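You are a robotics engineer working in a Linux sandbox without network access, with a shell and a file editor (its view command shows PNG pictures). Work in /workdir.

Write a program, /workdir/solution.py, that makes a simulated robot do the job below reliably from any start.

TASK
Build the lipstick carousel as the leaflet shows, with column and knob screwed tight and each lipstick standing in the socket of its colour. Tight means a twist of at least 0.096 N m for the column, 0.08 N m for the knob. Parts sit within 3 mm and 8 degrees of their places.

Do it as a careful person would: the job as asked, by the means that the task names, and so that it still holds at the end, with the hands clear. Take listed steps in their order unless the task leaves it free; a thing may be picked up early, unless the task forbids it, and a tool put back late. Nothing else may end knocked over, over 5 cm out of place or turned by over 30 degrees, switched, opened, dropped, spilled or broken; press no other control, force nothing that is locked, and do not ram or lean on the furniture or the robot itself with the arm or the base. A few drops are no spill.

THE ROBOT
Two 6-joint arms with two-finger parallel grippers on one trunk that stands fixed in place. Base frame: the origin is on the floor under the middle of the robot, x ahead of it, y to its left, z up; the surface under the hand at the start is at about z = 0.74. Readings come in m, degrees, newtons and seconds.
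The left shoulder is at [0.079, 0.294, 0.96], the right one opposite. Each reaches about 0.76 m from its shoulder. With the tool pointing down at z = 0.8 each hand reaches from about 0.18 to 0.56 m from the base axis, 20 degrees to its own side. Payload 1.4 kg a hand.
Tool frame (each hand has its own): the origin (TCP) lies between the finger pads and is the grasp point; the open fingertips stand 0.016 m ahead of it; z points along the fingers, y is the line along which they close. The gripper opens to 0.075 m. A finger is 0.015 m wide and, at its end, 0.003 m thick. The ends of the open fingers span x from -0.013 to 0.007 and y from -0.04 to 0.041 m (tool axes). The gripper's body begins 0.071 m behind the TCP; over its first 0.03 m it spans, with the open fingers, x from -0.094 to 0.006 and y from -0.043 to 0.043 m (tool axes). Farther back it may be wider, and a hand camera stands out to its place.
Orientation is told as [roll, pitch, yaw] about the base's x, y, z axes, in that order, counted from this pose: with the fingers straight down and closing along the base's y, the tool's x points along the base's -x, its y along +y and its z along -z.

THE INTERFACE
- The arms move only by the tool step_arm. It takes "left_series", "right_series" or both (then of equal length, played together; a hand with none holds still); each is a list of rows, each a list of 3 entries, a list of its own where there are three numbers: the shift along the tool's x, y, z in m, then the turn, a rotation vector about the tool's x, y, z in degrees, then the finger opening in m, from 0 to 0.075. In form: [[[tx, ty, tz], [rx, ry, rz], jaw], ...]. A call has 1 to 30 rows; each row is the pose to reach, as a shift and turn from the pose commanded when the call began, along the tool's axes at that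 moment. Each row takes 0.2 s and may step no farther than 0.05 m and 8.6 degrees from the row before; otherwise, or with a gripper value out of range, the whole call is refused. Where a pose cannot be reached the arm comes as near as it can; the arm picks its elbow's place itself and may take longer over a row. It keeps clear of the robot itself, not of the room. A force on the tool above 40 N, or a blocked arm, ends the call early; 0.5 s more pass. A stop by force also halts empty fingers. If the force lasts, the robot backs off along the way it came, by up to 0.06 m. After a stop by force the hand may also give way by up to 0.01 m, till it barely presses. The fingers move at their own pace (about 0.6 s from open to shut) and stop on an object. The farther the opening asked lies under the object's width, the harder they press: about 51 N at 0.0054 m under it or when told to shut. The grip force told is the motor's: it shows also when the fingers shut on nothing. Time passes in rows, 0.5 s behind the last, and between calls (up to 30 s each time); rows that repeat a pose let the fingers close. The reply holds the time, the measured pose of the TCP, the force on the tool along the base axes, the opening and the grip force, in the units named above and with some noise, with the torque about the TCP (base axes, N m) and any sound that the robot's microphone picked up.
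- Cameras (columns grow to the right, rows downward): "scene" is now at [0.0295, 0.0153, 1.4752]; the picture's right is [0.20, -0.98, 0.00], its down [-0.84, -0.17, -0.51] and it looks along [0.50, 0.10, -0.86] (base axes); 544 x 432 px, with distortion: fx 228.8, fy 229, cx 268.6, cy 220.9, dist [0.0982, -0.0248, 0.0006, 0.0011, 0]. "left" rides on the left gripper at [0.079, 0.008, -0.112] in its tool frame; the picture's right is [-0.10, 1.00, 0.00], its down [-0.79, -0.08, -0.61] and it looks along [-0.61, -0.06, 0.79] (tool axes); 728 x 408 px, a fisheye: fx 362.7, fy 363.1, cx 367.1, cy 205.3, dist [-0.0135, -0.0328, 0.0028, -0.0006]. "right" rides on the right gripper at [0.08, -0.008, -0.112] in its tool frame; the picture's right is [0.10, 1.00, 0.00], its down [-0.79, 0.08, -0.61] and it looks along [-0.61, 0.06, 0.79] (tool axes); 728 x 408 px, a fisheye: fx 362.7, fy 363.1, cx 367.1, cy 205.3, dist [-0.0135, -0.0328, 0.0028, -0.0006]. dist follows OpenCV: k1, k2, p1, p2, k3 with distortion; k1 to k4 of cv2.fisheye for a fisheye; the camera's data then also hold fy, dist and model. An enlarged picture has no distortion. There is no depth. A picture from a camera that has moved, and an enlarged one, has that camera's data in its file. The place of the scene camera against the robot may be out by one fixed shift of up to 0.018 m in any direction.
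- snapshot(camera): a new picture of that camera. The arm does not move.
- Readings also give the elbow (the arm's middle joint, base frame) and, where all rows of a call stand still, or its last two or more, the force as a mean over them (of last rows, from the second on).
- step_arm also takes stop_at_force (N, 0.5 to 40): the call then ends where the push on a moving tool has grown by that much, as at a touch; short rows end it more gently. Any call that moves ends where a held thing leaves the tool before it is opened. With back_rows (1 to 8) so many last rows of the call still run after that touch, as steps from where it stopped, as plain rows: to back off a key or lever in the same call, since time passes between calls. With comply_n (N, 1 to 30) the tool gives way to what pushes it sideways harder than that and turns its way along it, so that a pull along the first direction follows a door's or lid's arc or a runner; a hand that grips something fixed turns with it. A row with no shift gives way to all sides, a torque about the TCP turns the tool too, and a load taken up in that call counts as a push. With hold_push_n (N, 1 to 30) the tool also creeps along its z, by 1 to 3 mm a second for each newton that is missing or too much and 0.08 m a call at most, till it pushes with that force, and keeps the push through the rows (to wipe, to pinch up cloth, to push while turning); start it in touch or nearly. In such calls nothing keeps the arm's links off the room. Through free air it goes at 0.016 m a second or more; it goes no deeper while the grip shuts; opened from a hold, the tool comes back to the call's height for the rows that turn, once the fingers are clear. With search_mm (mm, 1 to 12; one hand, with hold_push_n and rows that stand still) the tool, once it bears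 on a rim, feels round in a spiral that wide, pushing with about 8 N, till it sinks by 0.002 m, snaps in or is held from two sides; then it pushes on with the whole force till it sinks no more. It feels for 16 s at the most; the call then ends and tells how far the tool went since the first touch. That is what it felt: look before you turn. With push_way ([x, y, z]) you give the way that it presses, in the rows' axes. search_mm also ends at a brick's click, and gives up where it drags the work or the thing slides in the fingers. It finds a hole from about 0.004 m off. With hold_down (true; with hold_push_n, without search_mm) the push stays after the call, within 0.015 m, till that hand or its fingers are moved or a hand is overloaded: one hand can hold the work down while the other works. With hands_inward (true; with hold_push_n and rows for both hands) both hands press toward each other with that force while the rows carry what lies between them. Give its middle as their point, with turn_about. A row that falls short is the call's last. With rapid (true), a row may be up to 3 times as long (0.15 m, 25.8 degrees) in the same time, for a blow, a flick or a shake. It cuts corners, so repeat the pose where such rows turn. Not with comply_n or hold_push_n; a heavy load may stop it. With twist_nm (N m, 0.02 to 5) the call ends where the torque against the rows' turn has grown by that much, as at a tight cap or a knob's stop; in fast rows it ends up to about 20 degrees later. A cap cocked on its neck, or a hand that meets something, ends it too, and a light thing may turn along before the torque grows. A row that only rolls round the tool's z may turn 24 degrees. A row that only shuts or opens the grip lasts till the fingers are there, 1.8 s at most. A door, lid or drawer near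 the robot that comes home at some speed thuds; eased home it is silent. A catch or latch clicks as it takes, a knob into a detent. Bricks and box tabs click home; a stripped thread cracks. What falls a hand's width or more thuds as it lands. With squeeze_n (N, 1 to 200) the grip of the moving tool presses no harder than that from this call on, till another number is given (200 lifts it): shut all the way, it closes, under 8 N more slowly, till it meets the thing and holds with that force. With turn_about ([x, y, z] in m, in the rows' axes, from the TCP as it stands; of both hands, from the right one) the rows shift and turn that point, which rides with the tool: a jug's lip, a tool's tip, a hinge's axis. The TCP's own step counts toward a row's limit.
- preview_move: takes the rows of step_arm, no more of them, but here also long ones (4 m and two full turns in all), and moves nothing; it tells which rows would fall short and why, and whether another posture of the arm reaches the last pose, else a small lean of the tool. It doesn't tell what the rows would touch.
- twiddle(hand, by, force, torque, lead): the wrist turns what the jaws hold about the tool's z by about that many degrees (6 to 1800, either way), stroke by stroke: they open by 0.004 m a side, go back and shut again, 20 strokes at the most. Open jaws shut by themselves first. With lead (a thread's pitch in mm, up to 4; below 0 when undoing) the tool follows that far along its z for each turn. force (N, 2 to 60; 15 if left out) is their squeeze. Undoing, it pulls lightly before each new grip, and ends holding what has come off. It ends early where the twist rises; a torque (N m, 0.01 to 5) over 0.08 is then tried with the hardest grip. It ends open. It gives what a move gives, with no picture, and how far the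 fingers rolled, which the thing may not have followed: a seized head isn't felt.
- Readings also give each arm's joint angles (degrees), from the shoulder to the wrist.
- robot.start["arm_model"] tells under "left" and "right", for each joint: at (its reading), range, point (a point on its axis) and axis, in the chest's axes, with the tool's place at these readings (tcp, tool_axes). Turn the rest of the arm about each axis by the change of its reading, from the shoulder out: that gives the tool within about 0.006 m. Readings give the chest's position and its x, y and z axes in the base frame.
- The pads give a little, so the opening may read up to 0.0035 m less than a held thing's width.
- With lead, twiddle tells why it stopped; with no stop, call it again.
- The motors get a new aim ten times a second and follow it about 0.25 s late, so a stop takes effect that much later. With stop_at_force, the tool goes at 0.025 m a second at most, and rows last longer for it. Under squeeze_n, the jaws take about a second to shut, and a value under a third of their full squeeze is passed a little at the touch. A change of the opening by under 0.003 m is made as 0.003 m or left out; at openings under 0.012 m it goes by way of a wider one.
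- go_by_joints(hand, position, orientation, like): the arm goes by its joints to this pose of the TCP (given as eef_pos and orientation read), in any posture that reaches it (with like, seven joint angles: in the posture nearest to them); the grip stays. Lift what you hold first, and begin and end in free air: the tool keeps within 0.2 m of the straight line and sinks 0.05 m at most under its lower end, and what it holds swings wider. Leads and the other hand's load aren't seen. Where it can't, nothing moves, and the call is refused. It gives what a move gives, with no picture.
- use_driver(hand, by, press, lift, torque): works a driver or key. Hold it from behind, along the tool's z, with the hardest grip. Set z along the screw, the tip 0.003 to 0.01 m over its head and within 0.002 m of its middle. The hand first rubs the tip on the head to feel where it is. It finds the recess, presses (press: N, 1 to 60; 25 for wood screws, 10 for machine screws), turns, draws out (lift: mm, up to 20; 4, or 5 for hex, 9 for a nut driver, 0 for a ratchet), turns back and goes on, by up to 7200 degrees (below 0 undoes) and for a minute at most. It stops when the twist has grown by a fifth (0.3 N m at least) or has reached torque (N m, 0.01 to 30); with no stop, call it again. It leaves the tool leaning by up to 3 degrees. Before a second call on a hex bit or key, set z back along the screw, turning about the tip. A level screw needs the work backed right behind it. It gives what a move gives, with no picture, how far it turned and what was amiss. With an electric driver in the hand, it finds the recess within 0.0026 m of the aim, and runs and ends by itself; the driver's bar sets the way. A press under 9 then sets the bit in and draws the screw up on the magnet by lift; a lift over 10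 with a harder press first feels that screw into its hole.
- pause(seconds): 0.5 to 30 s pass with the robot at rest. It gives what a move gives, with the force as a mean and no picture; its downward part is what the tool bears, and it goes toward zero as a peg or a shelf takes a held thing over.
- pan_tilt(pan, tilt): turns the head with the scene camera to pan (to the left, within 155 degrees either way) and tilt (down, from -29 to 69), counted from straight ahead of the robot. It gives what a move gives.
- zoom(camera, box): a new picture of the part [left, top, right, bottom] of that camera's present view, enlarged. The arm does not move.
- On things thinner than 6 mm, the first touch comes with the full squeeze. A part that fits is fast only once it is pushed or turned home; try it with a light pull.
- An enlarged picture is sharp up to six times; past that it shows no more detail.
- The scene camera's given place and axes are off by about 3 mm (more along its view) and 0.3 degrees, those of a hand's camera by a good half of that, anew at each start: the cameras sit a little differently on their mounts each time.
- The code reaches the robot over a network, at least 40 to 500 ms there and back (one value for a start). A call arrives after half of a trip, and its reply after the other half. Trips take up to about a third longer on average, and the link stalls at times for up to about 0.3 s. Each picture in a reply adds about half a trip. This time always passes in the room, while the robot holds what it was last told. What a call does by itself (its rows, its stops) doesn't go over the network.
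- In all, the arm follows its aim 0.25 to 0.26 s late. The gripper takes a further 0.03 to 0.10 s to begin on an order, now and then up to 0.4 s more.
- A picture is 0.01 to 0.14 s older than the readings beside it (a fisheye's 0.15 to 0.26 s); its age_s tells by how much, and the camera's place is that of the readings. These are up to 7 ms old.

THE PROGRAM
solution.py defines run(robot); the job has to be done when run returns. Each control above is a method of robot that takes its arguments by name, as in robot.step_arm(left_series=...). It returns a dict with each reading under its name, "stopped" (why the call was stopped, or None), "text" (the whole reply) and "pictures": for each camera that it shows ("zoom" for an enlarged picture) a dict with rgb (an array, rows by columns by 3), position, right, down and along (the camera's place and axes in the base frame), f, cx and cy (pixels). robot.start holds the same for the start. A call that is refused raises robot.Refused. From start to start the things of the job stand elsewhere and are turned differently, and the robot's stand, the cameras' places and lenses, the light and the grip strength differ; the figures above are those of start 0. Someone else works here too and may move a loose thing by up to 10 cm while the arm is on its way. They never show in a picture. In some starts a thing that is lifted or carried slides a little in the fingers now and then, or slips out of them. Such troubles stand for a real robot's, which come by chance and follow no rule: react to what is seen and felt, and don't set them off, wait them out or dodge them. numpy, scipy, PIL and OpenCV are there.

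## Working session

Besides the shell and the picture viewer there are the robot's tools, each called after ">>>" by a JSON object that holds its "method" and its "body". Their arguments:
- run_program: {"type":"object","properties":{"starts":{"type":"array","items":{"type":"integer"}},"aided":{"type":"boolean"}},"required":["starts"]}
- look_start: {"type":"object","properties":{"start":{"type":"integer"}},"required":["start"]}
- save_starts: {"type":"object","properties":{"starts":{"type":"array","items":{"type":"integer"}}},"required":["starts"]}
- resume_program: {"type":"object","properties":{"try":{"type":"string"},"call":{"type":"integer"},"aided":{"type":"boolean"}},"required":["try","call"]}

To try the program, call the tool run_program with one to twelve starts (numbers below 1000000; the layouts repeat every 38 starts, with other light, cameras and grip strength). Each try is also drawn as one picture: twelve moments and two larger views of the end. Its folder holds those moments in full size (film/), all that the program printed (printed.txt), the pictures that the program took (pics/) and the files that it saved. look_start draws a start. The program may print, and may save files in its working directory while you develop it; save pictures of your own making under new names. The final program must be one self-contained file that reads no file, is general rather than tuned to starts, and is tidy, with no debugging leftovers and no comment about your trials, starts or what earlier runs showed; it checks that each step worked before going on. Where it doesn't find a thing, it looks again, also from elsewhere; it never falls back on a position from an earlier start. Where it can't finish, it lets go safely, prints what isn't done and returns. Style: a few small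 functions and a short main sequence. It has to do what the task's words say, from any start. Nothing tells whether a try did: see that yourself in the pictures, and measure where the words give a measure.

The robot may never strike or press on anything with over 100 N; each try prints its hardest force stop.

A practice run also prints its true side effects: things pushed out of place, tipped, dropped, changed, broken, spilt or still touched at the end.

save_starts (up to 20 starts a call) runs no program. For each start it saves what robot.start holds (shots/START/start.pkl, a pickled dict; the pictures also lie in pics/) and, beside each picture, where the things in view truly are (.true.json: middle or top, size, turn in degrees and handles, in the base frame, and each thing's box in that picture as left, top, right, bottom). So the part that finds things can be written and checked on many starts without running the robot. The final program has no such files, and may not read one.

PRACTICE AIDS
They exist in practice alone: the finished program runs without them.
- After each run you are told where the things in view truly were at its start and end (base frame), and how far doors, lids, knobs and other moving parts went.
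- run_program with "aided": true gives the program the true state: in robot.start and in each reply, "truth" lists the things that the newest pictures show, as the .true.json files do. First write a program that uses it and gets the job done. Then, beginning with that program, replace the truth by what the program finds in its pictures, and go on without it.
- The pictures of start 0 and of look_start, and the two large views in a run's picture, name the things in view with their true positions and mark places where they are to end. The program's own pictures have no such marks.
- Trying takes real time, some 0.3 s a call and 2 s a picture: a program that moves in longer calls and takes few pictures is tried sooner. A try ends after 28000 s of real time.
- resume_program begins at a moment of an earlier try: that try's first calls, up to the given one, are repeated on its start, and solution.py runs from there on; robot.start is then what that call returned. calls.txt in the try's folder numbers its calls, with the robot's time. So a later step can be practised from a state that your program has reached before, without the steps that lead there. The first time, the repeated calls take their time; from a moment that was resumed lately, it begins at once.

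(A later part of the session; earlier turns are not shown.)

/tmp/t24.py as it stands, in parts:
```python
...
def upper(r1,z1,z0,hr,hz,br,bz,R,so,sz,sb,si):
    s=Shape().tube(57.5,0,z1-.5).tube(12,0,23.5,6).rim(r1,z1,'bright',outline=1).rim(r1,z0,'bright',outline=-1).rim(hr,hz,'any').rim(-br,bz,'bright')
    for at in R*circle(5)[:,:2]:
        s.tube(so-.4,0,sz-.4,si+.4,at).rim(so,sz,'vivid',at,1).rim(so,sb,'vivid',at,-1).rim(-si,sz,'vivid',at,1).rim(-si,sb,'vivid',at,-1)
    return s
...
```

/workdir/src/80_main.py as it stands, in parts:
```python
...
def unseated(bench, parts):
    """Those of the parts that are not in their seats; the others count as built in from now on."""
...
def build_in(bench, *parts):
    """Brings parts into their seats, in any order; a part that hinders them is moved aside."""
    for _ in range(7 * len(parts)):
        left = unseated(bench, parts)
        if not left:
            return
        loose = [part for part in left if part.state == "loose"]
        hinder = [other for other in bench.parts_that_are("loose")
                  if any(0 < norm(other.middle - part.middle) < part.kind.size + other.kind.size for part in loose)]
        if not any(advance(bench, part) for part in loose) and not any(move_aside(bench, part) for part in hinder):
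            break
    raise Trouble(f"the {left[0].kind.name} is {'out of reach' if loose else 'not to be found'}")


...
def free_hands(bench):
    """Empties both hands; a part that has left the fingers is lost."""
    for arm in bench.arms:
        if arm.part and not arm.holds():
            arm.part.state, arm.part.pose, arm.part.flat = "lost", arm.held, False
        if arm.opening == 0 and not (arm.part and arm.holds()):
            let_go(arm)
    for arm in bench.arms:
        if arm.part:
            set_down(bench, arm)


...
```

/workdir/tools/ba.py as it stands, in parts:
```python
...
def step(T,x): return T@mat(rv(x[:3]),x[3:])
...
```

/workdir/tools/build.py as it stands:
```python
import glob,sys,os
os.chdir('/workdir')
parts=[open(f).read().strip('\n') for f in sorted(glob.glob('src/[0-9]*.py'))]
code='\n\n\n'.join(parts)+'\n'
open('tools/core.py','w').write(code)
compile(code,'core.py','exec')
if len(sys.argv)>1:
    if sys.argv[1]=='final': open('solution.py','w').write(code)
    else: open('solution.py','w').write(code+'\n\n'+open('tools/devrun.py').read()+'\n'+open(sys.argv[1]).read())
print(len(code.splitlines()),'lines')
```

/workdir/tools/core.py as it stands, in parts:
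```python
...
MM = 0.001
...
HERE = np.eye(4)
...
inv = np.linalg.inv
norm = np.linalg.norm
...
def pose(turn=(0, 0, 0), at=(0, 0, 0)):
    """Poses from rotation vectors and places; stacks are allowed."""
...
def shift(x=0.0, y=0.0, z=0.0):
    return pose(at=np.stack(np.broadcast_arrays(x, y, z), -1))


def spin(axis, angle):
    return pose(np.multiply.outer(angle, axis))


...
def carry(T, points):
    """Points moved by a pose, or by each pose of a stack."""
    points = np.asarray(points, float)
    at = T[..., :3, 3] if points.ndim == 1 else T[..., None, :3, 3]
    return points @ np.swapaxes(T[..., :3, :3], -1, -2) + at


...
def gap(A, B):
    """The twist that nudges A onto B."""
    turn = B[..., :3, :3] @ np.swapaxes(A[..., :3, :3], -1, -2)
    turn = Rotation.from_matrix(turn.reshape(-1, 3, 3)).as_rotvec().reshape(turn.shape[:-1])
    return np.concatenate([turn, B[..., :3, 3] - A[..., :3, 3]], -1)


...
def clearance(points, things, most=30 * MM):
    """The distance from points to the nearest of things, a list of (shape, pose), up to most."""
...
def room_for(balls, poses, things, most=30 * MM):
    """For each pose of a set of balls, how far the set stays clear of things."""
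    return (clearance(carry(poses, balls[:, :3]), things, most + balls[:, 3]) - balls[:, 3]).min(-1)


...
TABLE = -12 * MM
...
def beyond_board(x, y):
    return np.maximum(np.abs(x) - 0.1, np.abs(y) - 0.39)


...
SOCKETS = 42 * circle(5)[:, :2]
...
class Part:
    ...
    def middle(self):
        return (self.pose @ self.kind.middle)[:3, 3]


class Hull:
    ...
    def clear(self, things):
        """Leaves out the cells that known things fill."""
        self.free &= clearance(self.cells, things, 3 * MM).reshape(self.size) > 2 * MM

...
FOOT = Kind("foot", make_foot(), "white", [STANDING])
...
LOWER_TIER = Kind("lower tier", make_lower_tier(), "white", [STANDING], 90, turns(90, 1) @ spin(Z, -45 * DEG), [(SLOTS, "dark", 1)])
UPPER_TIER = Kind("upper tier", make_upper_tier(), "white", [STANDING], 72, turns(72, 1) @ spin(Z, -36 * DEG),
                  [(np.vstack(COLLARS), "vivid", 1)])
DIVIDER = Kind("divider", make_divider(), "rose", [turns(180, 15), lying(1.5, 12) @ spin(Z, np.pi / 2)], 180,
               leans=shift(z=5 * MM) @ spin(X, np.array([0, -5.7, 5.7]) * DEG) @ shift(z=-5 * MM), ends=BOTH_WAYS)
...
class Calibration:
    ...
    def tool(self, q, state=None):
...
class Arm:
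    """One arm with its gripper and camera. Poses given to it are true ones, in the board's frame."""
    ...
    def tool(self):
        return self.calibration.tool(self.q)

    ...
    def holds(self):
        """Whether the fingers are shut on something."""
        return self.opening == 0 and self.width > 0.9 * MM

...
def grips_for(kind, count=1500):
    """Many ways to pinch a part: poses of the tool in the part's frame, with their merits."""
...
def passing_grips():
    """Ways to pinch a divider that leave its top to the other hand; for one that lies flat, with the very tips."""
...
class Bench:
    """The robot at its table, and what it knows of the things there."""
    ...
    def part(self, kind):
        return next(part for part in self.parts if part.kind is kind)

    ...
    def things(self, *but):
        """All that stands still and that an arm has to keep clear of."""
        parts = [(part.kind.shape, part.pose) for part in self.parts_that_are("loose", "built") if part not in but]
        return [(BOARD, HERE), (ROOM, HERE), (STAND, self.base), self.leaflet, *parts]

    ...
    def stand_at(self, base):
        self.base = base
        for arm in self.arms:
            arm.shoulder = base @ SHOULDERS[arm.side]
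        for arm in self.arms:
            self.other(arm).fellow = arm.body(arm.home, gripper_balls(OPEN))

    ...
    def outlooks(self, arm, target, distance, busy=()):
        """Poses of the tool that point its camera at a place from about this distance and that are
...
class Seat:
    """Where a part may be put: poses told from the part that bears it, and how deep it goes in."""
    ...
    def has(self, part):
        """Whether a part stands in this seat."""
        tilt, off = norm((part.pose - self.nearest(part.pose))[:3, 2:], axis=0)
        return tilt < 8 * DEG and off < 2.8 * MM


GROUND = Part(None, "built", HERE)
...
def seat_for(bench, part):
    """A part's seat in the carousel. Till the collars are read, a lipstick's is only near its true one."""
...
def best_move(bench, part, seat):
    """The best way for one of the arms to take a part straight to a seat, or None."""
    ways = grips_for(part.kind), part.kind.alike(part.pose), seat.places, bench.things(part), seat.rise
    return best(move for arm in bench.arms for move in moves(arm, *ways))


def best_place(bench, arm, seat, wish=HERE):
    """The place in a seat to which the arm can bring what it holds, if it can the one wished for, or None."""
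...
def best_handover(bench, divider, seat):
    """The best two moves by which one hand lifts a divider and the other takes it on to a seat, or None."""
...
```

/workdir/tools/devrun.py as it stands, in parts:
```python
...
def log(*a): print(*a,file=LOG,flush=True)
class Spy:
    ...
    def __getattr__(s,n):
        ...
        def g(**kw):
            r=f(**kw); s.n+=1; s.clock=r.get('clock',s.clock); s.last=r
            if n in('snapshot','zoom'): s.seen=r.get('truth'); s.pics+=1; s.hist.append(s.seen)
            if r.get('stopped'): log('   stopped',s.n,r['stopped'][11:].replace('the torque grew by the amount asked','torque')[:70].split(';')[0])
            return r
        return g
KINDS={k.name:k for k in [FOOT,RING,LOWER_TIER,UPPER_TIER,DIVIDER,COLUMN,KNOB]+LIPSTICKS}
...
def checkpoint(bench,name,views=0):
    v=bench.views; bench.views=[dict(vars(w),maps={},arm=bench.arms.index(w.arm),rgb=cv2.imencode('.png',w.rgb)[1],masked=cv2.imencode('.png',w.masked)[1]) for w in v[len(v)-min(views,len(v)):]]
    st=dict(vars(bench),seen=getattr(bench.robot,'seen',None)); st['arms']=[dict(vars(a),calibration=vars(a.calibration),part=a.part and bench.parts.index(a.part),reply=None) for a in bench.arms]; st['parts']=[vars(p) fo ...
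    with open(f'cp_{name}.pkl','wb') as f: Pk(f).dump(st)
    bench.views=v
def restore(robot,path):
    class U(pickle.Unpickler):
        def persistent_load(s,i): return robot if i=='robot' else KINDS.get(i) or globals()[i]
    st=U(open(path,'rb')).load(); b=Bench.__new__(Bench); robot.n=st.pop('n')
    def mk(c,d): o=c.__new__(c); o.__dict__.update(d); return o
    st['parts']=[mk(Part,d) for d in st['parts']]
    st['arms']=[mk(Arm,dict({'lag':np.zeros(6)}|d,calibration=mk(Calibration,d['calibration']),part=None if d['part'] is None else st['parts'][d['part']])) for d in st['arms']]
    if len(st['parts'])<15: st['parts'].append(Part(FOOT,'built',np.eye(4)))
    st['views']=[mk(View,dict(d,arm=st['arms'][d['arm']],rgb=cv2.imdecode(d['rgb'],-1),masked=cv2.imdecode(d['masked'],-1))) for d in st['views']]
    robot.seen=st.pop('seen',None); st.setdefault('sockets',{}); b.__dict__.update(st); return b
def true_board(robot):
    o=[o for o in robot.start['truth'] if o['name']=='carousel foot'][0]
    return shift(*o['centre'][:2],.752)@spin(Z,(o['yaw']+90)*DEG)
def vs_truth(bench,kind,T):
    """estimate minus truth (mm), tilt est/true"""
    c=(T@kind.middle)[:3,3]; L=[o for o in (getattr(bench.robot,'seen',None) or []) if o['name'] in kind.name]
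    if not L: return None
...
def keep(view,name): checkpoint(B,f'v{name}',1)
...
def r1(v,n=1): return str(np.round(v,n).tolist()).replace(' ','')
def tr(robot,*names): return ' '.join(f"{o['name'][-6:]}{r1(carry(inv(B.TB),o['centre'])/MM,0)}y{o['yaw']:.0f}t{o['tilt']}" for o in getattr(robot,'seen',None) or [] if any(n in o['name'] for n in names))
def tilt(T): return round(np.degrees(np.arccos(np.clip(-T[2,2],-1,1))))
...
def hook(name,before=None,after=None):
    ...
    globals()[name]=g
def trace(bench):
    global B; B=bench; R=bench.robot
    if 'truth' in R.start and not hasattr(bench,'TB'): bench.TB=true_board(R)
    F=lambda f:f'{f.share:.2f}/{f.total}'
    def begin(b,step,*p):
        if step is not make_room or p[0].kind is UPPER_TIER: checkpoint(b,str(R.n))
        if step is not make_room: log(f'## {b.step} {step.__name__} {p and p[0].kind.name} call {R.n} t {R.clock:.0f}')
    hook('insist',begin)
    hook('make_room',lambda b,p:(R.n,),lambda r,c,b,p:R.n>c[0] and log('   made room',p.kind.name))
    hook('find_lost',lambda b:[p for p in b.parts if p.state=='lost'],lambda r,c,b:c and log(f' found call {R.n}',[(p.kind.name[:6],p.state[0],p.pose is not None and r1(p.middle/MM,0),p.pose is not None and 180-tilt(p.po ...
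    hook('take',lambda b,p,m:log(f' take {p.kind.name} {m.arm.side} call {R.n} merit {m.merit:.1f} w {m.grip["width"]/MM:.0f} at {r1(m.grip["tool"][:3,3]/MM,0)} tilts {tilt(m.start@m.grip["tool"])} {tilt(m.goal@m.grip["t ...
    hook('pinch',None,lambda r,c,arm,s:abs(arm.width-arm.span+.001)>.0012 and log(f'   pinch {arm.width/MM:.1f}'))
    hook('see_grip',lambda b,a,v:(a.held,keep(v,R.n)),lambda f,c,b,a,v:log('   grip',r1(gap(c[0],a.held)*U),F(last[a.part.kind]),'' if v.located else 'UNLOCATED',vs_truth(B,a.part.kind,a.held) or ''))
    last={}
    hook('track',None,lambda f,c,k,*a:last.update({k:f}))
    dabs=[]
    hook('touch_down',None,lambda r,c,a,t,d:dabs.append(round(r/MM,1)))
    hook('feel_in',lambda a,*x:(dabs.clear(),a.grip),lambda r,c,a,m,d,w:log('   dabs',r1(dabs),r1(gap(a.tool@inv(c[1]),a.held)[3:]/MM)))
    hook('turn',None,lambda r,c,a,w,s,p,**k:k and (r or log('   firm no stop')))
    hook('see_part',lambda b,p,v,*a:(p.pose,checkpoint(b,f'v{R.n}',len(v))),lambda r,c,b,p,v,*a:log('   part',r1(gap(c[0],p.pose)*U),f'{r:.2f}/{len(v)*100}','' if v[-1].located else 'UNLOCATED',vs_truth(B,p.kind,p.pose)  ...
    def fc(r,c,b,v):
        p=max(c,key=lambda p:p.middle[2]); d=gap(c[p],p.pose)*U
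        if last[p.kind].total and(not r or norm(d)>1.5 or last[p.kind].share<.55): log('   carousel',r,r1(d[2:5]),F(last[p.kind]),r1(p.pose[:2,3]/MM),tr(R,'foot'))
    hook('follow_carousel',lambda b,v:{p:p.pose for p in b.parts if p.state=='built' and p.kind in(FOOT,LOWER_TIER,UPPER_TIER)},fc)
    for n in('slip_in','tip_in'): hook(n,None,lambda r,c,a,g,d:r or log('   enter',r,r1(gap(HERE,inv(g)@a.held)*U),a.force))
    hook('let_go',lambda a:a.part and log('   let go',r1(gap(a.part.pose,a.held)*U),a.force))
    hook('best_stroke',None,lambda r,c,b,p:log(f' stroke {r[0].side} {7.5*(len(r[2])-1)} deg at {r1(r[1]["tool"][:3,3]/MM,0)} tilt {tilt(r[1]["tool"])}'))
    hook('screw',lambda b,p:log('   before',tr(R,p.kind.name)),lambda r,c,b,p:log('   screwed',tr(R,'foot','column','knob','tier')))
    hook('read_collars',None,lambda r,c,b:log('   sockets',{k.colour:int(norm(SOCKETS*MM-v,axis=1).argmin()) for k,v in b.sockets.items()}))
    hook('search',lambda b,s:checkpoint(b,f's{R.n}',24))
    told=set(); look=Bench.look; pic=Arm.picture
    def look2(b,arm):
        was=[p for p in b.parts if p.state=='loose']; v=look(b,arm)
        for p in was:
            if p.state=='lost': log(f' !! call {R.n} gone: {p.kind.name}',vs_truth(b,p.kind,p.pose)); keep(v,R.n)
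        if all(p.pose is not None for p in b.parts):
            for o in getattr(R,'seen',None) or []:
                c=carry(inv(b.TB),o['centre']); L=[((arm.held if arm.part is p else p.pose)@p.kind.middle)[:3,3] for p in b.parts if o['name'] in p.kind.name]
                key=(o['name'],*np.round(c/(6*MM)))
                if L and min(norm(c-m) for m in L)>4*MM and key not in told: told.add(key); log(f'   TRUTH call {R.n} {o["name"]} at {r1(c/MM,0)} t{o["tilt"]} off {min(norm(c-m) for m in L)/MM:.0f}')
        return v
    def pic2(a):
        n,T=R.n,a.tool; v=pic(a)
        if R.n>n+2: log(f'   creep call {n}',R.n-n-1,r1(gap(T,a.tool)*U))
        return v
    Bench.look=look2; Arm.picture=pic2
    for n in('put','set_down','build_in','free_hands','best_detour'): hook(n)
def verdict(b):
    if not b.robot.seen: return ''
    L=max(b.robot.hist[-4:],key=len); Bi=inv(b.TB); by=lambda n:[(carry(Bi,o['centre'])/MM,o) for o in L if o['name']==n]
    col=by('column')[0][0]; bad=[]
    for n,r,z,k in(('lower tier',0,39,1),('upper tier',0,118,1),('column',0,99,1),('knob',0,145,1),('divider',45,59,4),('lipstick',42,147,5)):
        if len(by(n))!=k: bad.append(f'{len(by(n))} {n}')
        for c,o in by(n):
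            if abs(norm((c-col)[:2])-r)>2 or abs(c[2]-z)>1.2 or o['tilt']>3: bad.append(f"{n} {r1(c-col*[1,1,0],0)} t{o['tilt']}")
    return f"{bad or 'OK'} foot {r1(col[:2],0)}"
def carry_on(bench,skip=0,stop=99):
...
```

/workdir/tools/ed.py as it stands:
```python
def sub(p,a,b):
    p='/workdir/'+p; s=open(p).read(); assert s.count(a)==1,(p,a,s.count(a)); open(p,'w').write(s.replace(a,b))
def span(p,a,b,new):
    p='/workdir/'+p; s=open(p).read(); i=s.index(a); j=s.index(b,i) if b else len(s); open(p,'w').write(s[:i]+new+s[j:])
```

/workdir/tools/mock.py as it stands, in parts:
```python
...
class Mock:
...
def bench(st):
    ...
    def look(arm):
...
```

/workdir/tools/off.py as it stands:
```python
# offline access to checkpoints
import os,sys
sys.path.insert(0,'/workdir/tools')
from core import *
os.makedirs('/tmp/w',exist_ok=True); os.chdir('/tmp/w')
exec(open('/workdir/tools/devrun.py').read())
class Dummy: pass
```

```bash
cd /workdir; export PYTHONPATH=$PYTHONPATH:/workdir/tools OMP_NUM_THREADS=1
cat > /tmp/e.py <<'EOF'
from ed import *
sub('src/80_main.py','''        if arm.part and not arm.holds():
            arm.part.state, arm.part.pose, arm.part.flat = "lost", arm.held, False
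''','''        if arm.part:
            arm.part.state, arm.part.pose, arm.part.flat = "held" if arm.holds() else "lost", arm.held, False
''')
sub('src/80_main.py','''    for _ in range(7 * len(parts)):
        left = unseated(bench, parts)
        if not left:
            return
        loose = [part for part in left if part.state == "loose"]
''','''    for _ in range(7 * len(parts)):
        left = unseated(bench, parts)
        loose = [part for part in left if part.state == "loose"]
        if not left:
            return
''')
s=open('/workdir/tools/devrun.py').read()
a=s.index('def trace(bench):'); b=s.index('def verdict(b):')
new='''def trace(bench):
    global B; B=bench; R=bench.robot
    if 'truth' in R.start and not hasattr(bench,'TB'): bench.TB=true_board(R)
    F=lambda f:f'{f.share:.2f}/{f.total}'
    force=lambda a:r1(R.last[a.side+'_force'],0)
    def begin(b,step,*p):
        checkpoint(b,str(R.n)); log(f'## {b.step} {step.__name__} {p and p[0].kind.name} call {R.n} t {R.clock:.0f}')
    hook('insist',begin)
    hook('advance',lambda b,p:checkpoint(b,str(R.n)),lambda r,c,b,p:r or log('   no way for',p.kind.name))
    hook('move_aside',lambda b,p:log('   aside',p.kind.name))
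    hook('hand_over',lambda b,p,s:log('   hand over',p.kind.name))
    hook('find_lost',lambda b:[p for p in b.parts if p.state=='lost'],lambda r,c,b:c and log(f' found call {R.n}',[(p.kind.name[:6],p.state[0],p.pose is not None and r1(p.middle/MM,0),p.pose is not None and 180-tilt(p.pose),int(p.flat)) for p in c]))
    hook('take',lambda b,p,m,*x:log(f' take {p.kind.name} {m.arm.side} call {R.n} merit {m.merit:.1f} w {m.grip["width"]/MM:.0f} at {r1(m.grip["tool"][:3,3]/MM,0)} tilts {tilt(m.start@m.grip["tool"])} {tilt(m.goal@m.grip["tool"])} from {r1(m.start[:3,3]/MM,0)} to {r1(m.goal[:3,3]/MM,0)} {180-tilt(m.goal)}'))
    hook('pinch',None,lambda r,c,arm,s:abs(arm.width-arm.span+.001)>.0012 and log(f'   pinch {arm.width/MM:.1f}'))
    last={}
    loc=lambda v:''.join(w.arm.side[0] if w.located else w.arm.side[0].upper() for w in v)
    hook('see_grip',lambda b,a,v:(a.held,checkpoint(b,f'v{R.n}',len(v))),lambda f,c,b,a,v:log(f'   grip {R.n}',r1(gap(c[0],a.held)*U),F(last[a.part.kind]),loc(v),vs_truth(B,a.part.kind,a.held) or ''))
    hook('track',None,lambda f,c,k,*a:last.update({k:f}))
    dabs=[]
    hook('touch_down',None,lambda r,c,a,t,d:dabs.append(round(r/MM,1)))
    hook('feel_in',lambda a,*x:(dabs.clear(),a.grip),lambda r,c,a,m,d,w:log('   dabs',r1(dabs),r1(gap(a.tool@inv(c[1]),a.held)[3:]/MM)))
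    tw=[]
    hook('turn',None,lambda r,c,a,w,s,p:(tw.append(round(r,2)),s>15 and (log(f'   twists {tw} squeeze {s}'),tw.clear())))
    hook('see_part',lambda b,p,v,*a:(p.pose,checkpoint(b,f'v{R.n}',len(v))),lambda r,c,b,p,v,*a:log(f'   part {R.n}',r1(gap(c[0],p.pose)*U),f'{r:.2f}',loc(v),vs_truth(B,p.kind,p.pose) or ''))
    def fc(r,c,b,v):
        p=max(c,key=lambda p:p.middle[2]); d=gap(c[p],p.pose)*U
        if last[p.kind].total and(not r or norm(d)>1.5 or last[p.kind].share<.55): log('   carousel',r,r1(d[2:5]),F(last[p.kind]),r1(p.pose[:2,3]/MM),tr(R,'foot'))
    hook('follow_carousel',lambda b,v:{p:p.pose for p in b.parts if p.state=='built' and p.kind in(FOOT,LOWER_TIER,UPPER_TIER)},fc)
    for n in('slip_in','tip_in'): hook(n,None,lambda r,c,a,g,d:r or log('   enter',r,r1(gap(HERE,inv(g)@a.held)*U),force(a)))
    hook('let_go',lambda a:a.part and log('   let go',r1(gap(a.part.pose,a.held)*U),force(a)))
    hook('best_stroke',None,lambda r,c,b,p:log(f' stroke {r[0].side} {7.5*(len(r[2])-1)} deg at {r1(r[2][0][:3,3]/MM,0)} tilt {tilt(r[2][0])}'))
    hook('screw',lambda b,p:log('   before',tr(R,p.kind.name)),lambda r,c,b,p:log('   screwed',tr(R,'foot','column','knob','tier')))
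    hook('read_collars',None,lambda r,c,b:log('   sockets',{k.colour:int(norm(SOCKETS*MM-v,axis=1).argmin()) for k,v in b.sockets.items()}))
    hook('search',lambda b,s:checkpoint(b,f's{R.n}',24))
    told=set(); look=Bench.look; pic=Arm.picture
    def look2(b,arm):
        was=[p for p in b.parts if p.state=='loose']; v=look(b,arm)
        for p in was:
            if p.state=='lost': log(f' !! call {R.n} gone: {p.kind.name}',vs_truth(b,p.kind,p.pose)); keep(v,R.n)
        if all(p.pose is not None for p in b.parts):
            for o in getattr(R,'seen',None) or []:
                c=carry(inv(b.TB),o['centre']); L=[(next((a.held for a in b.arms if a.part is p),p.pose)@p.kind.middle)[:3,3] for p in b.parts if o['name'] in p.kind.name]
                key=(o['name'],*np.round(c/(6*MM)))
                if L and min(norm(c-m) for m in L)>4*MM and key not in told: told.add(key); log(f'   TRUTH call {R.n} {o["name"]} at {r1(c/MM,0)} t{o["tilt"]} off {min(norm(c-m) for m in L)/MM:.0f}')
        return v
    def pic2(a):
        n,T=R.n,a.tool; v=pic(a)
        if R.n>n+2: log(f'   creep call {n}',R.n-n-1,r1(gap(T,a.tool)*U))
        return v
    Bench.look=look2; Arm.picture=pic2
    for n in('put','set_down','build_in','free_hands','best_detour','check'): hook(n)
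'''
s=s[:a]+new+s[b:]
s=s.replace("            return r\n        return g","            if 'out of reach' in r.get('text','') and n=='step_arm': log('   SHORT',s.n,r['text'][r['text'].index('out of reach')-80:][:160].replace('\\n',' '))\n            return r\n        return g")
s=s.replace("b.__dict__.update(st); return b","b.__dict__.update(st); b.stand_at(b.base); return b")
s=s.replace("reply=None)","reply=None,fellow=None)")
open('/workdir/tools/devrun.py','w').write(s)
EOF
python /tmp/e.py; python tools/build.py; cat tools/t_search.py; cat tools/mock.py | head -60; ls runs/028_start7 runs/028_start6 | tr '\n' ' '
```

```text
2286 lines
from dev import *
import core
class FB:
    arms=[]
    def things(s,*but): return s.fixed+[(p.kind.shape,p.pose) for p in s.parts if p.state in('loose','built') and p not in but]
    def look_at(s,*a): s.looks+=1
for st in ([int(a) for a in sys.argv[1:]] or SURVEYED):
    t=time.process_time(); b=FB(); b.looks=0; b.views=[v for v in survey(st)['views'] if v.located]; tp=true_parts(st)
    b.fixed=[(BOARD,HERE),(ROOM,HERE),(LEAFLET,find_leaflet(b.views))]
    b.parts=[Part(kind) for kind in [DIVIDER] * 4 + LIPSTICKS + [LOWER_TIER, UPPER_TIER, COLUMN, KNOB, RING]]+[Part(FOOT,'built',HERE)]
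    search(b,TABLE_SPACE); s=''
    for p in b.parts[:-1]:
        if p.state=='lost': s+=f' {p.kind.name} lost;'; continue
        n,tc,tt,ty=min([q for q in tp if q[0] in p.kind.name],key=lambda q:norm(q[1]-p.middle)); e=norm(tc-p.middle)/MM; tl=np.degrees(np.arccos(p.pose[2,2]))
        if e>2.5 or abs(tl-tt)>4: s+=f' {p.kind.name} {e:.1f} {tl:.0f}/{tt};'
    print(st,s,'looks',b.looks,'cpu %.0f'%(time.process_time()-t),flush=True)
from dev import *
class Mock:
    """Ideal kinematics, no pictures."""
    def __init__(s,st):
        s.start=pickle.load(open(f'/workdir/shots/{st}/start.pkl','rb')); s.T={h:readpose(s.start,h) for h in ('left','right')}; s.w={'left':.075,'right':.075}; s.t=0
    def reply(s):
        r=dict(stopped=None,clock=s.t,text='')
        for h,T in s.T.items():
            r[h+'_eef_pos']=T[:3,3].tolist(); r[h+'_orientation']=Rotation.from_matrix(T[:3,:3]@R0).as_euler('xyz',degrees=True).tolist(); r[h+'_gripper_width']=s.w[h]
        return r
    def step_arm(s,**kw):
        for h in s.T:
            rows=kw.get(h+'_series')
            if rows:
                s.T[h]=s.T[h]@pose(np.radians(rows[-1][1]),rows[-1][0]); s.w[h]=rows[-1][2]; s.t+=0.2*len(rows)+0.8
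        return s.reply()
def bench(st):
    b=Bench.__new__(Bench); b.find_own_place=lambda:None; b.__init__(Mock(st)); [a.follow([a.q,HOME]) for a in b.arms]; b.stand_at(inv(cam.board(st)))
    for a in b.arms: a.calibration=Calibration(a.shoulder)
    def look(arm):
        v=type('V',(),dict(place=arm.tool@arm.mount,located=True)); b.views=b.views[-23:]+[v]; return v
    b.look=look
    return b
def layout(st):
    b=bench(st); leaf,res=pickle.load(open(f'/workdir/view/found{st}.pkl','rb')); b.leaflet=(LEAFLET,leaf); tp=true_parts(st); b.unknown=[]
    for n,T in res:
        p=Part(KINDS[n]); p.pose=T.copy(); p.rests=True
        c=min([q[1] for q in tp if q[0] in n],key=lambda c:norm(c-p.middle))
        if norm(c-p.middle)>.003: p.pose[:3,3]+=c-p.middle
        b.parts.append(p)
    return b
runs/028_start6: calls.txt cp_1036.pkl cp_1059.pkl cp_1091.pkl cp_113.pkl cp_1232.pkl cp_1238.pkl cp_1282.pkl cp_1312.pkl cp_15.pkl cp_299.pkl cp_325.pkl cp_66.pkl cp_668.pkl cp_841.pkl cp_855.pkl cp_90.pkl cp_940.pkl cp_end.pkl cp_s46.pkl cp_s951.pkl cp_v101.pkl cp_v1040.pkl cp_v1047.pkl cp_v1059.pkl cp_v1064.pkl cp_v1072.pkl cp_v1091.pkl cp_v113.pkl cp_v116.pkl cp_v123.pkl cp_v1242.pkl cp_v1251.pkl cp_v1259.pkl cp_v1262.pkl cp_v1270.pkl cp_v1282.pkl cp_v1285.pkl cp_v1294.pkl cp_v1312.pkl cp_v1316.pkl cp_v1325.pkl cp_v1329.pkl cp_v1333.pkl cp_v1337.pkl cp_v1342.pkl cp_v1345.pkl cp_v1351.pkl cp_v1357.pkl cp_v148.pkl cp_v178.pkl cp_v192.pkl cp_v218.pkl cp_v242.pkl cp_v271.pkl cp_v274.pkl cp_v281.pkl cp_v299.pkl cp_v302.pkl cp_v310.pkl cp_v325.pkl cp_v328.pkl cp_v335.pkl cp_v359.pkl cp_v383.pkl cp_v407.pkl cp_v424.pkl cp_v445.pkl cp_v448.pkl cp_v456.pkl cp_v468.pkl cp_v479.pkl cp_v490.pkl cp_v50.pkl cp_v503.pkl cp_v530.pkl cp_v533.pkl cp_v541.pkl cp_v555.pkl cp_v580.pkl cp_v59.pkl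 cp_v591.pkl cp_v604.pkl cp_v627.pkl cp_v631.pkl cp_v634.pkl cp_v642.pkl cp_v653.pkl cp_v66.pkl cp_v668.pkl cp_v671.pkl cp_v680.pkl cp_v70.pkl cp_v705.pkl cp_v734.pkl cp_v763.pkl cp_v78.pkl cp_v798.pkl cp_v813.pkl cp_v816.pkl cp_v824.pkl cp_v841.pkl cp_v855.pkl cp_v860.pkl cp_v867.pkl cp_v896.pkl cp_v90.pkl cp_v924.pkl cp_v93.pkl cp_v940.pkl film film.png log.txt pics printed.txt solution.py  runs/028_start7: calls.txt cp_15.pkl cp_264.pkl cp_289.pkl cp_315.pkl cp_350.pkl cp_51.pkl cp_77.pkl cp_end.pkl cp_s101.pkl cp_s160.pkl cp_s202.pkl cp_s237.pkl cp_s324.pkl cp_s41.pkl cp_v109.pkl cp_v151.pkl cp_v174.pkl cp_v193.pkl cp_v202.pkl cp_v218.pkl cp_v244.pkl cp_v252.pkl cp_v264.pkl cp_v267.pkl cp_v274.pkl cp_v289.pkl cp_v292.pkl cp_v300.pkl cp_v315.pkl cp_v327.pkl cp_v335.pkl cp_v350.pkl cp_v354.pkl cp_v358.pkl cp_v367.pkl cp_v371.pkl cp_v395.pkl cp_v398.pkl cp_v401.pkl cp_v54.pkl cp_v62.pkl cp_v74.pkl cp_v77.pkl cp_v81.pkl cp_v97.pkl film film.png log.txt pics printed.txt solution.py 
```

```bash
cd /workdir; export PYTHONPATH=$PYTHONPATH:/workdir/tools OMP_NUM_THREADS=1
cat > tools/x15.py <<'EOF'
def run(robot):
    robot=Spy(robot); bench=restore(robot,'/workdir/runs/028_start5/cp_393.pkl'); carry_on(bench,9,12)
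EOF
python tools/build.py tools/x15.py; grep -n "^##" runs/028_start5/log.txt | tail -8; timeout 500 python tools/t_search.py 0 1 2 3 4 5 6 7
```

```text
2286 lines
94:## 19 screw knob call 393 t 838
134:## 20 read_collars () call 628 t 1415
136:## 21 build_in red lipstick call 634 t 1426
143:## 22 build_in orange lipstick call 658 t 1472
150:## 23 build_in pink lipstick call 682 t 1515
165:## 24 build_in purple lipstick call 725 t 1598
198:## 25 build_in brown lipstick call 804 t 1758
205:## 26 check divider call 826 t 1793Traceback (most recent call last):
  File "/workdir/tools/t_search.py", line 11, in <module>
    search(b,TABLE_SPACE); s=''
    ~~~~~~^^^^^^^^^^^^^^^
  File "/workdir/tools/core.py", line 1674, in search
    for part in bench.parts_that_are("lost"):
                ^^^^^^^^^^^^^^^^^^^^
AttributeError: 'FB' object has no attribute 'parts_that_are'
```

```bash
cd /workdir; export PYTHONPATH=$PYTHONPATH:/workdir/tools OMP_NUM_THREADS=1
sed -i 's/    def look_at(s,\*a): s.looks+=1/    def look_at(s,*a): s.looks+=1\n    parts_that_are=Bench.parts_that_are/' tools/t_search.py; grep -n SURVEYED tools/dev.py; (timeout 550 python tools/t_search.py 0 1 2 3 > /tmp/a.txt 2>&1 &  timeout 550 python tools/t_search.py 4 5 6 7 > /tmp/b.txt 2>&1; wait); cat /tmp/a.txt /tmp/b.txt
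```

```text
71:SURVEYED=[0,2,3,4,5,7,8,9,10,11,12,13,16]
0  pink lipstick lost; looks 3 cpu 32
Traceback (most recent call last):
  File "/workdir/tools/t_search.py", line 9, in <module>
    t=time.process_time(); b=FB(); b.looks=0; b.views=[v for v in survey(st)['views'] if v.located]; tp=true_parts(st)
                                                                  ~~~~~~^^^^
  File "/workdir/tools/dev.py", line 68, in survey
    L=pickle.load(open(sorted(glob.glob(f'/workdir/runs/*_start{st}/survey.pkl'))[-1],'rb'))
                       ~~~~~~~~~~~~~~~~~~~~~~~~~~~~~~~~~~~~~~~~~~~~~~~~~~~~~~~~~~^^^^
IndexError: list index out of range
4  looks 0 cpu 15
5  looks 0 cpu 12
Traceback (most recent call last):
  File "/workdir/tools/t_search.py", line 9, in <module>
    t=time.process_time(); b=FB(); b.looks=0; b.views=[v for v in survey(st)['views'] if v.located]; tp=true_parts(st)
                                                                  ~~~~~~^^^^
  File "/workdir/tools/dev.py", line 68, in survey
    L=pickle.load(open(sorted(glob.glob(f'/workdir/runs/*_start{st}/survey.pkl'))[-1],'rb'))
                       ~~~~~~~~~~~~~~~~~~~~~~~~~~~~~~~~~~~~~~~~~~~~~~~~~~~~~~~~~~^^^^
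IndexError: list index out of range
```

>>> {"method": "resume_program", "body": {"try": "028_start5", "call": 393, "aided": true}}

```text
start 5: the program ran to its end; ended at 1481 s after 284 calls; force stops 0; side effects: none; picture: runs/032_start5/film.png
truly, at the start (base frame, m): bearing ring middle [0.363, 0.102, 0.756], turned -96.0 degrees; lower tier middle [0.411, 0.305, 0.767], turned 5.0 degrees; divider middle [0.428, 0.168, 0.782], turned 0.0 degrees; divider middle [0.428, 0.138, 0.782], turned 0.0 degrees; divider middle [0.428, 0.108, 0.782], turned 0.0 degrees; divider middle [0.428, 0.078, 0.782], turned 0.0 degrees; upper tier middle [0.34, -0.352, 0.764], turned 146.0 degrees; lipstick middle [0.425, -0.103, 0.788], turned -9.0 degrees; lipstick middle [0.466, -0.08, 0.788], turned -19.0 degrees; lipstick middle [0.516, -0.212, 0.755], turned 48.0 degrees; lipstick middle [0.23, -0.103, 0.75], turned -91.0 degrees; lipstick middle [0.446, -0.17, 0.788], turned -90.0 degrees; column middle [0.274, -0.153, 0.764], turned 78.0 degrees; knob middle [0.318, -0.2, 0.766], turned -90.0 degrees; carousel foot middle [0.38, -0.01, 0.785], turned -90.0 degrees; carousel board middle [0.38, -0.01, 0.752], turned -90.0 degrees
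truly, at the end (base frame, m): lower tier middle [0.381, -0.009, 0.791], turned -102.0 degrees; divider middle [0.426, -0.016, 0.811], turned -12.0 degrees; divider middle [0.371, -0.054, 0.811], turned -102.0 degrees; divider middle [0.336, 0.003, 0.811], turned -12.0 degrees; divider middle [0.39, 0.035, 0.811], turned -102.0 degrees; upper tier middle [0.381, -0.009, 0.87], turned 161.0 degrees; lipstick middle [0.395, 0.031, 0.899], turned -131.0 degrees; lipstick middle [0.348, 0.017, 0.899], turned -34.0 degrees; lipstick middle [0.347, -0.032, 0.899], turned 44.0 degrees; lipstick middle [0.393, -0.049, 0.899], turned 35.0 degrees; lipstick middle [0.424, -0.01, 0.899], turned -65.0 degrees; column middle [0.381, -0.009, 0.851], turned -101.0 degrees; knob middle [0.381, -0.009, 0.897], turned -169.0 degrees; carousel foot middle [0.381, -0.009, 0.785], turned -92.0 degrees; carousel board middle [0.38, -0.01, 0.752], turned -90.0 degrees
done ['divider [45.0,-7.0,59.0] t6', 'divider [-45.0,12.0,59.0] t6', 'lipstick [44.0,1.0,182.0] t1'] foot [1.0,1.0]
```

```bash
cd /workdir; cat runs/032_start5/log.txt; sed -n 94,135p runs/028_start5/log.txt | head -5
```

```text
## 9 screw knob call 393 t 0
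   before knob[0.0,1.0,154.0]y-169t0
 stroke right 157.5 deg at [0.0,-3.0,17.0] tilt 20
   TRUTH call 396 divider at [45.0,-6.0,59.0] t6 off 6
   twists [-0.03, 0.06, 0.01, 0.06, 0.02, -0.01, 0.03, 0.09, 0.04, 0.0, 0.0, -0.02, 0.03, 0.17, 0.13, 0.37] squeeze 25
   TRUTH call 473 divider at [46.0,-6.0,59.0] t6 off 7
   screwed r tier[1.0,1.0,39.0]y-102t0 r tier[1.0,0.0,118.0]y162t0 column[1.0,1.0,99.0]y-101t0 knob[1.0,1.0,145.0]y-169t0 l foot[1.0,1.0,33.0]y-92t0
## 10 read_collars () call 473 t 1073
   sockets {'red': 1, 'orange': 2, 'pink': 3, 'purple': 4, 'brown': 0}
## 11 build_in red lipstick call 484 t 1102
 take red lipstick right call 484 merit -0.2 w 19 at [-3.0,0.0,68.0] tilts 25 25 from [45.0,-93.0,1.0] to [14.0,40.0,111.0] 0
   part 487 [-0.0,0.0,-0.0,-0.1,0.1,-0.0] 0.81 r ([-0.0, 0.1, 0.5], 0.0, 0)
   grip 498 [-0.2,-0.6,-0.0,1.6,-0.2,0.3] 0.87/117 lr ([-0.4, 0.4, 0.9], 0.7, 0)
   dabs [5.9] [-0.5,-0.1,0.0]
   let go [0.1,0.0,0.1,-0.4,-0.3,1.8] [-0.0,-0.0,0.0]
   part 512 [-0.2,-0.1,0.0,0.0,0.0,0.2] 0.94 lr ([-0.6, 0.4, 0.2], 0.3, 0)
 take orange lipstick right call 512 merit -0.1 w 19 at [-3.0,0.0,63.0] tilts 14 14 from [86.0,-70.0,1.0] to [-33.0,25.0,111.0] 0
   part 516 [0.0,-0.0,0.0,-0.2,0.1,-0.0] 0.85 r ([-0.0, 0.1, 0.6], 0.1, 0)
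   creep call 524 2 [-0.2,0.1,0.1,-0.5,-0.0,-1.0]
   grip 527 [0.1,0.0,0.0,0.1,0.3,-0.4] 0.87/110 lr ([-0.3, -0.0, 0.3], 0.6, 0)
   dabs [6.3] [0.1,-0.1,0.0]
   let go [0.1,0.0,0.0,-0.3,-0.4,1.4] [-1.0,-1.0,-2.0]
   part 541 [0.0,-0.5,-0.0,0.1,0.6,-0.0] 0.90 lr ([0.4, 0.3, -0.0], 0.5, 0)
 take pink lipstick right call 541 merit -3.1 w 19 at [-10.0,0.0,38.0] tilts 18 10 from [100.0,-204.0,0.0] to [-60.0,-306.0,10.0] 90
   part 545 [0.3,-0.6,-2.4,-1.6,2.1,-0.9] 0.80 r ([-1.8, 0.1, 1.9], 84.0, 84)
   grip 553 [1.4,-0.2,-0.3,-0.4,3.2,-4.1] 0.84/75 r ([0.1, 1.4, -1.5], 89.0, 91)
   let go [0.2,0.2,-0.2,-1.0,0.3,-0.2] [1.0,-1.0,1.0]
   part 560 [0.0,0.0,-0.7,-2.3,-1.9,-0.0] 0.55 r ([0.1, 0.1, -0.0], 90.0, 90)
   part 563 [0.0,-0.0,-0.6,-2.2,-1.8,0.0] 0.69 rr ([0.1, 0.2, 0.0], 90.0, 90)
 take pink lipstick right call 563 merit -0.7 w 19 at [-11.0,0.0,37.0] tilts 31 59 from [-62.0,-308.0,10.0] to [-32.0,-25.0,111.0] 0
   part 566 [0.0,-0.0,-0.5,-0.3,-1.1,0.0] 0.64 r ([0.1, -0.9, 0.0], 90.0, 90)
   grip 576 [-0.3,0.2,0.0,-0.0,-0.1,0.3] 0.73/93 lr ([0.0, 0.3, -1.4], 1.1, 1)
   dabs [8.3] [0.1,-1.2,0.0]
   let go [-0.1,-0.0,-0.0,-0.2,0.4,-1.5] [0.0,-0.0,2.0]
   carousel True [-2.0,0.2,0.2] 0.72/303 [1.0,1.3] l foot[1.0,1.0,33.0]y-92t0
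   part 590 [0.0,0.0,0.0,0.2,0.6,-0.3] 0.80 lr ([-0.1, -0.3, -0.3], 0.0, 0)
 take purple lipstick left call 590 merit -2.8 w 19 at [11.0,0.0,64.0] tilts 17 17 from [-114.0,-93.0,-3.0] to [33.0,299.0,10.0] 90
   part 594 [-0.0,-0.0,-0.3,-0.0,0.1,0.0] 0.78 l ([0.2, 0.1, -0.6], 90.0, 90)
   grip 603 [-0.3,-0.1,0.1,0.1,-0.2,0.5] 0.71/24 l ([0.8, -1.4, -1.8], 90.6, 90)
   let go [0.0,0.1,-0.0,0.3,0.2,0.6] [-2.0,0.0,0.0]
   part 610 [-0.0,-0.0,0.4,-0.0,2.0,-0.0] 0.72 l ([-0.2, -0.1, -0.0], 90.0, 90)
 take purple lipstick left call 610 merit -0.7 w 19 at [-12.0,0.0,66.0] tilts 31 59 from [33.0,301.0,10.0] to [13.0,-39.0,111.0] 0
   part 614 [-0.0,-0.0,0.2,0.1,0.5,-0.0] 0.87 l ([-0.3, 0.3, -0.0], 90.0, 90)
   grip 625 [0.5,-0.3,0.0,0.1,-0.2,-0.2] 0.89/132 rl ([0.1, -0.3, -0.6], 0.6, 1)
   dabs [7.7] [-0.5,0.1,0.0]
   let go [0.1,0.4,-0.3,-0.1,0.8,-0.1] [-6.0,2.0,-1.0]
   part 639 [0.2,0.0,-0.0,-0.4,0.5,-0.3] 0.96 rl ([-0.2, -0.4, -0.3], 0.2, 0)
 take brown lipstick right call 639 merit -0.1 w 19 at [-3.0,0.0,61.0] tilts 18 18 from [66.0,-160.0,0.0] to [43.0,1.0,111.0] 0
   part 643 [0.0,-0.0,-0.0,0.1,0.0,-0.0] 0.63 r ([0.2, 0.3, 0.3], 0.1, 0)
   grip 653 [-0.1,0.3,0.0,-0.5,-0.3,0.9] 0.88/90 lr ([-0.7, -0.0, 0.8], 0.3, 1)
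   dabs [2.3,1.6,3.6,5.1] [0.0,1.2,0.0]
   let go [0.0,-0.3,-0.1,0.5,-0.0,1.4] [0.0,1.0,1.0]
   creep call 672 2 [0.0,-0.1,-0.1,0.6,0.3,1.1]
   carousel True [-1.7,-0.1,0.6] 0.77/243 [0.9,1.6] 
   part 675 [0.3,-0.3,0.0,0.4,0.2,-0.1] 0.96 lr ([-0.9, 0.5, -0.1], 0.4, 0)
## DONE 675 1471.1
## 19 screw knob call 393 t 838
   before knob[0.0,1.0,154.0]y-169t0
 stroke right 157.5 deg at [-4.0,0.0,15.0] tilt 28
   TRUTH call 396 knob at [0.0,1.0,154.0] t0 off 10
   stopped 481 row 5 (right hand): torque
```

```bash
cd /workdir; export PYTHONPATH=$PYTHONPATH:/workdir/tools OMP_NUM_THREADS=1
cat > tools/t_hand.py <<'EOF'
from off import *
import time
b=restore(Dummy(),sys.argv[1] if len(sys.argv)>1 else '/workdir/runs/028_start6/cp_113.pkl')
print([(p.kind.name[:5],p.state) for p in b.parts])
g=passing_grips(); print(len(g),'passing grips'); 
for t in g[:7]: print(r1(t['tool'][:3,3]/MM),'z',r1(t['tool'][:3,2],2),'x',r1(t['tool'][:3,0],2))
d=b.parts[0]; seat=seat_for(b,d)
rng=np.random.default_rng(1)
for k in range(8):
    while 1:
        x,y=rng.uniform(-.16,.1),rng.uniform(-.35,.35)
        if abs(beyond_board(x,y))<.04: continue
        T=shift(x,y,0 if beyond_board(x,y)<0 else TABLE)@spin(Z,rng.uniform(0,7))@DIVIDER.postures[1][0]
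        if room_for(DIVIDER.skin+[0,0,0,0],shift(z=.002)@T,b.things(d))>.0015 and clearance(carry(T,[[0,0,.03]])+.02*Z,b.things(d)[2:],.1)>.045: break
    d.pose=T; d.flat=True; t=time.time()
    m=best_move(b,d,seat); t1=time.time()
    h=best_handover(b,d,seat)
    print(r1(d.middle/MM,0),'direct',m and round(m.merit,1),'hand',h and [(x.arm.side,round(x.merit,1),x.grip['width'],r1(x.grip['tool'][:3,3]/MM,0),tilt(x.start@x.grip['tool']),tilt(x.goal@x.grip['tool'])) for x in h],f'{t1-t:.1f} {time.time()-t1:.1f}')
EOF
python tools/t_hand.py
```

```text
[('divid', 'loose'), ('divid', 'loose'), ('divid', 'loose'), ('divid', 'loose'), ('red l', 'loose'), ('orang', 'loose'), ('pink ', 'loose'), ('purpl', 'loose'), ('brown', 'loose'), ('lower', 'built'), ('upper', 'loose'), ('colum', 'loose'), ('knob', 'loose'), ('beari', 'built'), ('foot', 'built')]
927 passing grips
[-0.0,-14.3,2.8] z [0.0,0.87,0.5] x [0.0,0.5,-0.87]
[-0.0,-15.5,5.4] z [0.0,0.94,0.34] x [0.0,0.34,-0.94]
[-0.0,-16.2,8.1] z [0.0,0.98,0.17] x [0.0,0.17,-0.98]
[-0.0,-16.5,11.0] z [0.0,1.0,-0.0] x [-0.0,-0.0,-1.0]
[-0.0,-16.2,13.9] z [0.0,0.98,-0.17] x [-0.0,-0.17,-0.98]
[-0.0,-15.5,16.6] z [0.0,0.94,-0.34] x [-0.0,-0.34,-0.94]
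[-0.0,-14.3,19.3] z [0.0,0.87,-0.5] x [-0.0,-0.5,-0.87]
[-27.0,315.0,2.0] direct None hand [('left', np.float64(-3.8), np.float64(0.05), '[-0.0,-16.0,11.0]', 0, 40), ('right', np.float64(-0.9), np.float64(0.003), '[-3.0,0.0,58.0]', 51, 13)] 0.1 0.8
[-50.0,229.0,2.0] direct None hand [('left', np.float64(-3.8), np.float64(0.05), '[-0.0,-16.0,11.0]', 0, 40), ('right', np.float64(-0.9), np.float64(0.003), '[-3.0,0.0,58.0]', 51, 13)] 0.1 0.7
[-150.0,20.0,-10.0] direct None hand [('right', np.float64(-3.8), np.float64(0.05), '[-0.0,-16.0,11.0]', 0, 40), ('left', np.float64(-0.8), np.float64(0.003), '[-2.0,0.0,60.0]', 52, 16)] 0.1 1.6
[-144.0,99.0,-10.0] direct None hand [('left', np.float64(-3.8), np.float64(0.05), '[-0.0,-16.0,11.0]', 0, 40), ('right', np.float64(-0.9), np.float64(0.003), '[-3.0,0.0,58.0]', 51, 13)] 0.1 1.2
[-144.0,228.0,-10.0] direct None hand [('left', np.float64(-3.8), np.float64(0.05), '[-0.0,-16.0,11.0]', 0, 40), ('right', np.float64(-0.9), np.float64(0.003), '[-3.0,0.0,58.0]', 51, 13)] 0.1 0.7
[-158.0,-166.0,-10.0] direct None hand [('right', np.float64(-3.8), np.float64(0.05), '[-0.0,-16.0,11.0]', 0, 40), ('left', np.float64(-0.8), np.float64(0.003), '[-2.0,0.0,60.0]', 52, 16)] 0.1 1.8
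[-141.0,-170.0,-10.0] direct None hand [('left', np.float64(-5.3), np.float64(0.05), '[-0.0,-16.0,18.0]', 10, 50), ('right', np.float64(-0.8), np.float64(0.003), '[-6.0,0.0,61.0]', 56, 30)] 0.1 1.2
[-51.0,115.0,2.0] direct None hand [('left', np.float64(-5.9), np.float64(0.05), '[-0.0,-16.0,8.0]', 10, 50), ('right', np.float64(-0.4), np.float64(0.003), '[-3.0,0.0,58.0]', 51, 13)] 0.1 1.1
```

```bash
cd /workdir; export PYTHONPATH=$PYTHONPATH:/workdir/tools OMP_NUM_THREADS=1
cat > /tmp/t.py <<'EOF'
from off import *
import scipy; print(scipy.__version__, np.__version__, cv2.__version__)
b=restore(Dummy(),'/workdir/runs/028_start6/cp_113.pkl')
for a in b.arms:
    for t in ([2,2,0],[0.3,-0.54,0],[-0.23,0.54,0],[-0.22,0,0],[0.3,0,0]):
        try: r=b.outlooks(a,np.array(t,float),.27); print(a.side,t,len(r[0]))
        except Exception as e: print(a.side,t,repr(e))
a=b.arms[0]; d=b.parts[0]; a.part=d; a.grip=grips_for(DIVIDER)[0]['tool']; a.span=.003
for seat in (Seat(GROUND,np.zeros((0,4,4))),Seat(GROUND,shift(2,2,2)[None])):
    try: print(best_place(b,a,seat))
    except Exception as e: print(repr(e))
    try: print(best_move(b,d,seat))
    except Exception as e: print(repr(e))
    try: print(seat.has(d))
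    except Exception as e: print(repr(e))
d.pose=shift(2,2,0)
for f in (best_move,best_detour,best_handover):
    try: print(f(b,d,seat_for(b,d)))
    except Exception as e: print(f.__name__,traceback.format_exc()[-500:])
EOF
python /tmp/t.py; cat runs/028_start7/log.txt | tail -40 | cut -c1-220
```

```text
1.16.1 2.3.5 4.12.0
left [2, 2, 0] 0
left [0.3, -0.54, 0] 0
left [-0.23, 0.54, 0] 107
left [-0.22, 0, 0] 91
left [0.3, 0, 0] 0
right [2, 2, 0] 0
right [0.3, -0.54, 0] 1
right [-0.23, 0.54, 0] 0
right [-0.22, 0, 0] 75
right [0.3, 0, 0] 0
None
ValueError('zero-size array to reduction operation maximum which has no identity')
ValueError('attempt to get argmin of an empty sequence')
None
None
False
None
None
None
   TRUTH call 367 divider at [12.0,-22.0,104.0] t3 off 23
   TRUTH call 367 divider at [39.0,8.0,64.0] t9 off 8
   TRUTH call 367 divider at [-15.0,46.0,69.0] t12 off 13
   TRUTH call 367 upper tier at [114.0,-312.0,9.0] t9 off 5
   TRUTH call 367 lipstick at [31.0,-187.0,16.0] t96 off 50
   TRUTH call 367 lipstick at [-153.0,142.0,-2.0] t90 off 17
   TRUTH call 367 lipstick at [41.0,-279.0,15.0] t95 off 55
   TRUTH call 367 lipstick at [2.0,-105.0,26.0] t96 off 46
   TRUTH call 367 lipstick at [-143.0,-501.0,-2.0] t90 off 248
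   TRUTH call 367 column at [-383.0,-81.0,-600.0] t90 off 676
   TRUTH call 367 knob at [160.0,-54.0,2.0] t90 off 65
 !! follow_carousel call 367: the carousel is not where it should be
   TRUTH call 371 divider at [71.0,117.0,62.0] t1 off 22
   carousel True [0.5,1.4,-1.0] 0.40/224 [1.8,-2.9] l foot[-11.0,1.0,43.0]y-133t6
   grip [0.0,-11.3,0.0,9.6,-0.3,1.1] 0.74/31 UNLOCATED ([-18.3, -0.4, -0.4], 11.2, 1)
   dabs [1.5,1.7,1.6,1.6,2.0,1.8,6.5] [0.0,-2.0,-0.0]
   enter False [0.6,0.4,0.3,-4.2,0.1,7.4] [-1.   0.8  5.6]
   TRUTH call 395 bearing ring at [-13.0,1.0,20.0] t0 off 16
   TRUTH call 395 lower tier at [-13.0,1.0,39.0] t0 off 16
   TRUTH call 395 divider at [-59.0,-9.0,59.0] t0 off 16
   TRUTH call 395 divider at [64.0,119.0,54.0] t12 off 17
   TRUTH call 395 divider at [31.0,13.0,59.0] t6 off 17
   TRUTH call 395 divider at [-21.0,46.0,59.0] t6 off 15
   TRUTH call 395 lipstick at [29.0,-187.0,10.0] t90 off 51
   TRUTH call 395 lipstick at [38.0,-277.0,10.0] t90 off 55
   TRUTH call 395 lipstick at [-4.0,-134.0,10.0] t90 off 57
   carousel True [2.0,-15.0,4.2] 0.70/261 [-13.2,1.3] l foot[-15.0,1.0,33.0]y-133t0
   grip [-0.1,-26.8,-1.2,16.8,1.3,3.0] 0.88/42 UNLOCATED ([-13.5, -0.2, 4.2], 26.7, 12)
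   TRUTH call 398 divider at [47.0,89.0,51.0] t37 off 15
   carousel True [0.7,-2.2,0.4] 0.76/368 [-15.4,1.7] l foot[-15.0,1.0,33.0]y-133t0
   grip [0.3,-1.3,-0.1,1.6,0.3,0.5] 0.57/42 UNLOCATED ([-11.6, 0.2, 8.8], 2.6, 37)
   TRUTH call 401 divider at [41.0,88.0,50.0] t28 off 16
   grip [0.5,0.4,-0.1,-0.3,0.4,-0.1] 0.62/42 UNLOCATED ([-14.8, -1.5, 4.6], 2.1, 28)
 !! put call 401: the divider does not go in
 !! set_down call 402: there is no place to set the divider down
 !! set_down call 403: there is no place to set the divider down
 !! set_down call 404: there is no place to set the divider down
 !! set_down call 405: there is no place to set the divider down
 !! set_down call 406: there is no place to set the divider down
 !! set_down call 407: there is no place to set the divider down
```

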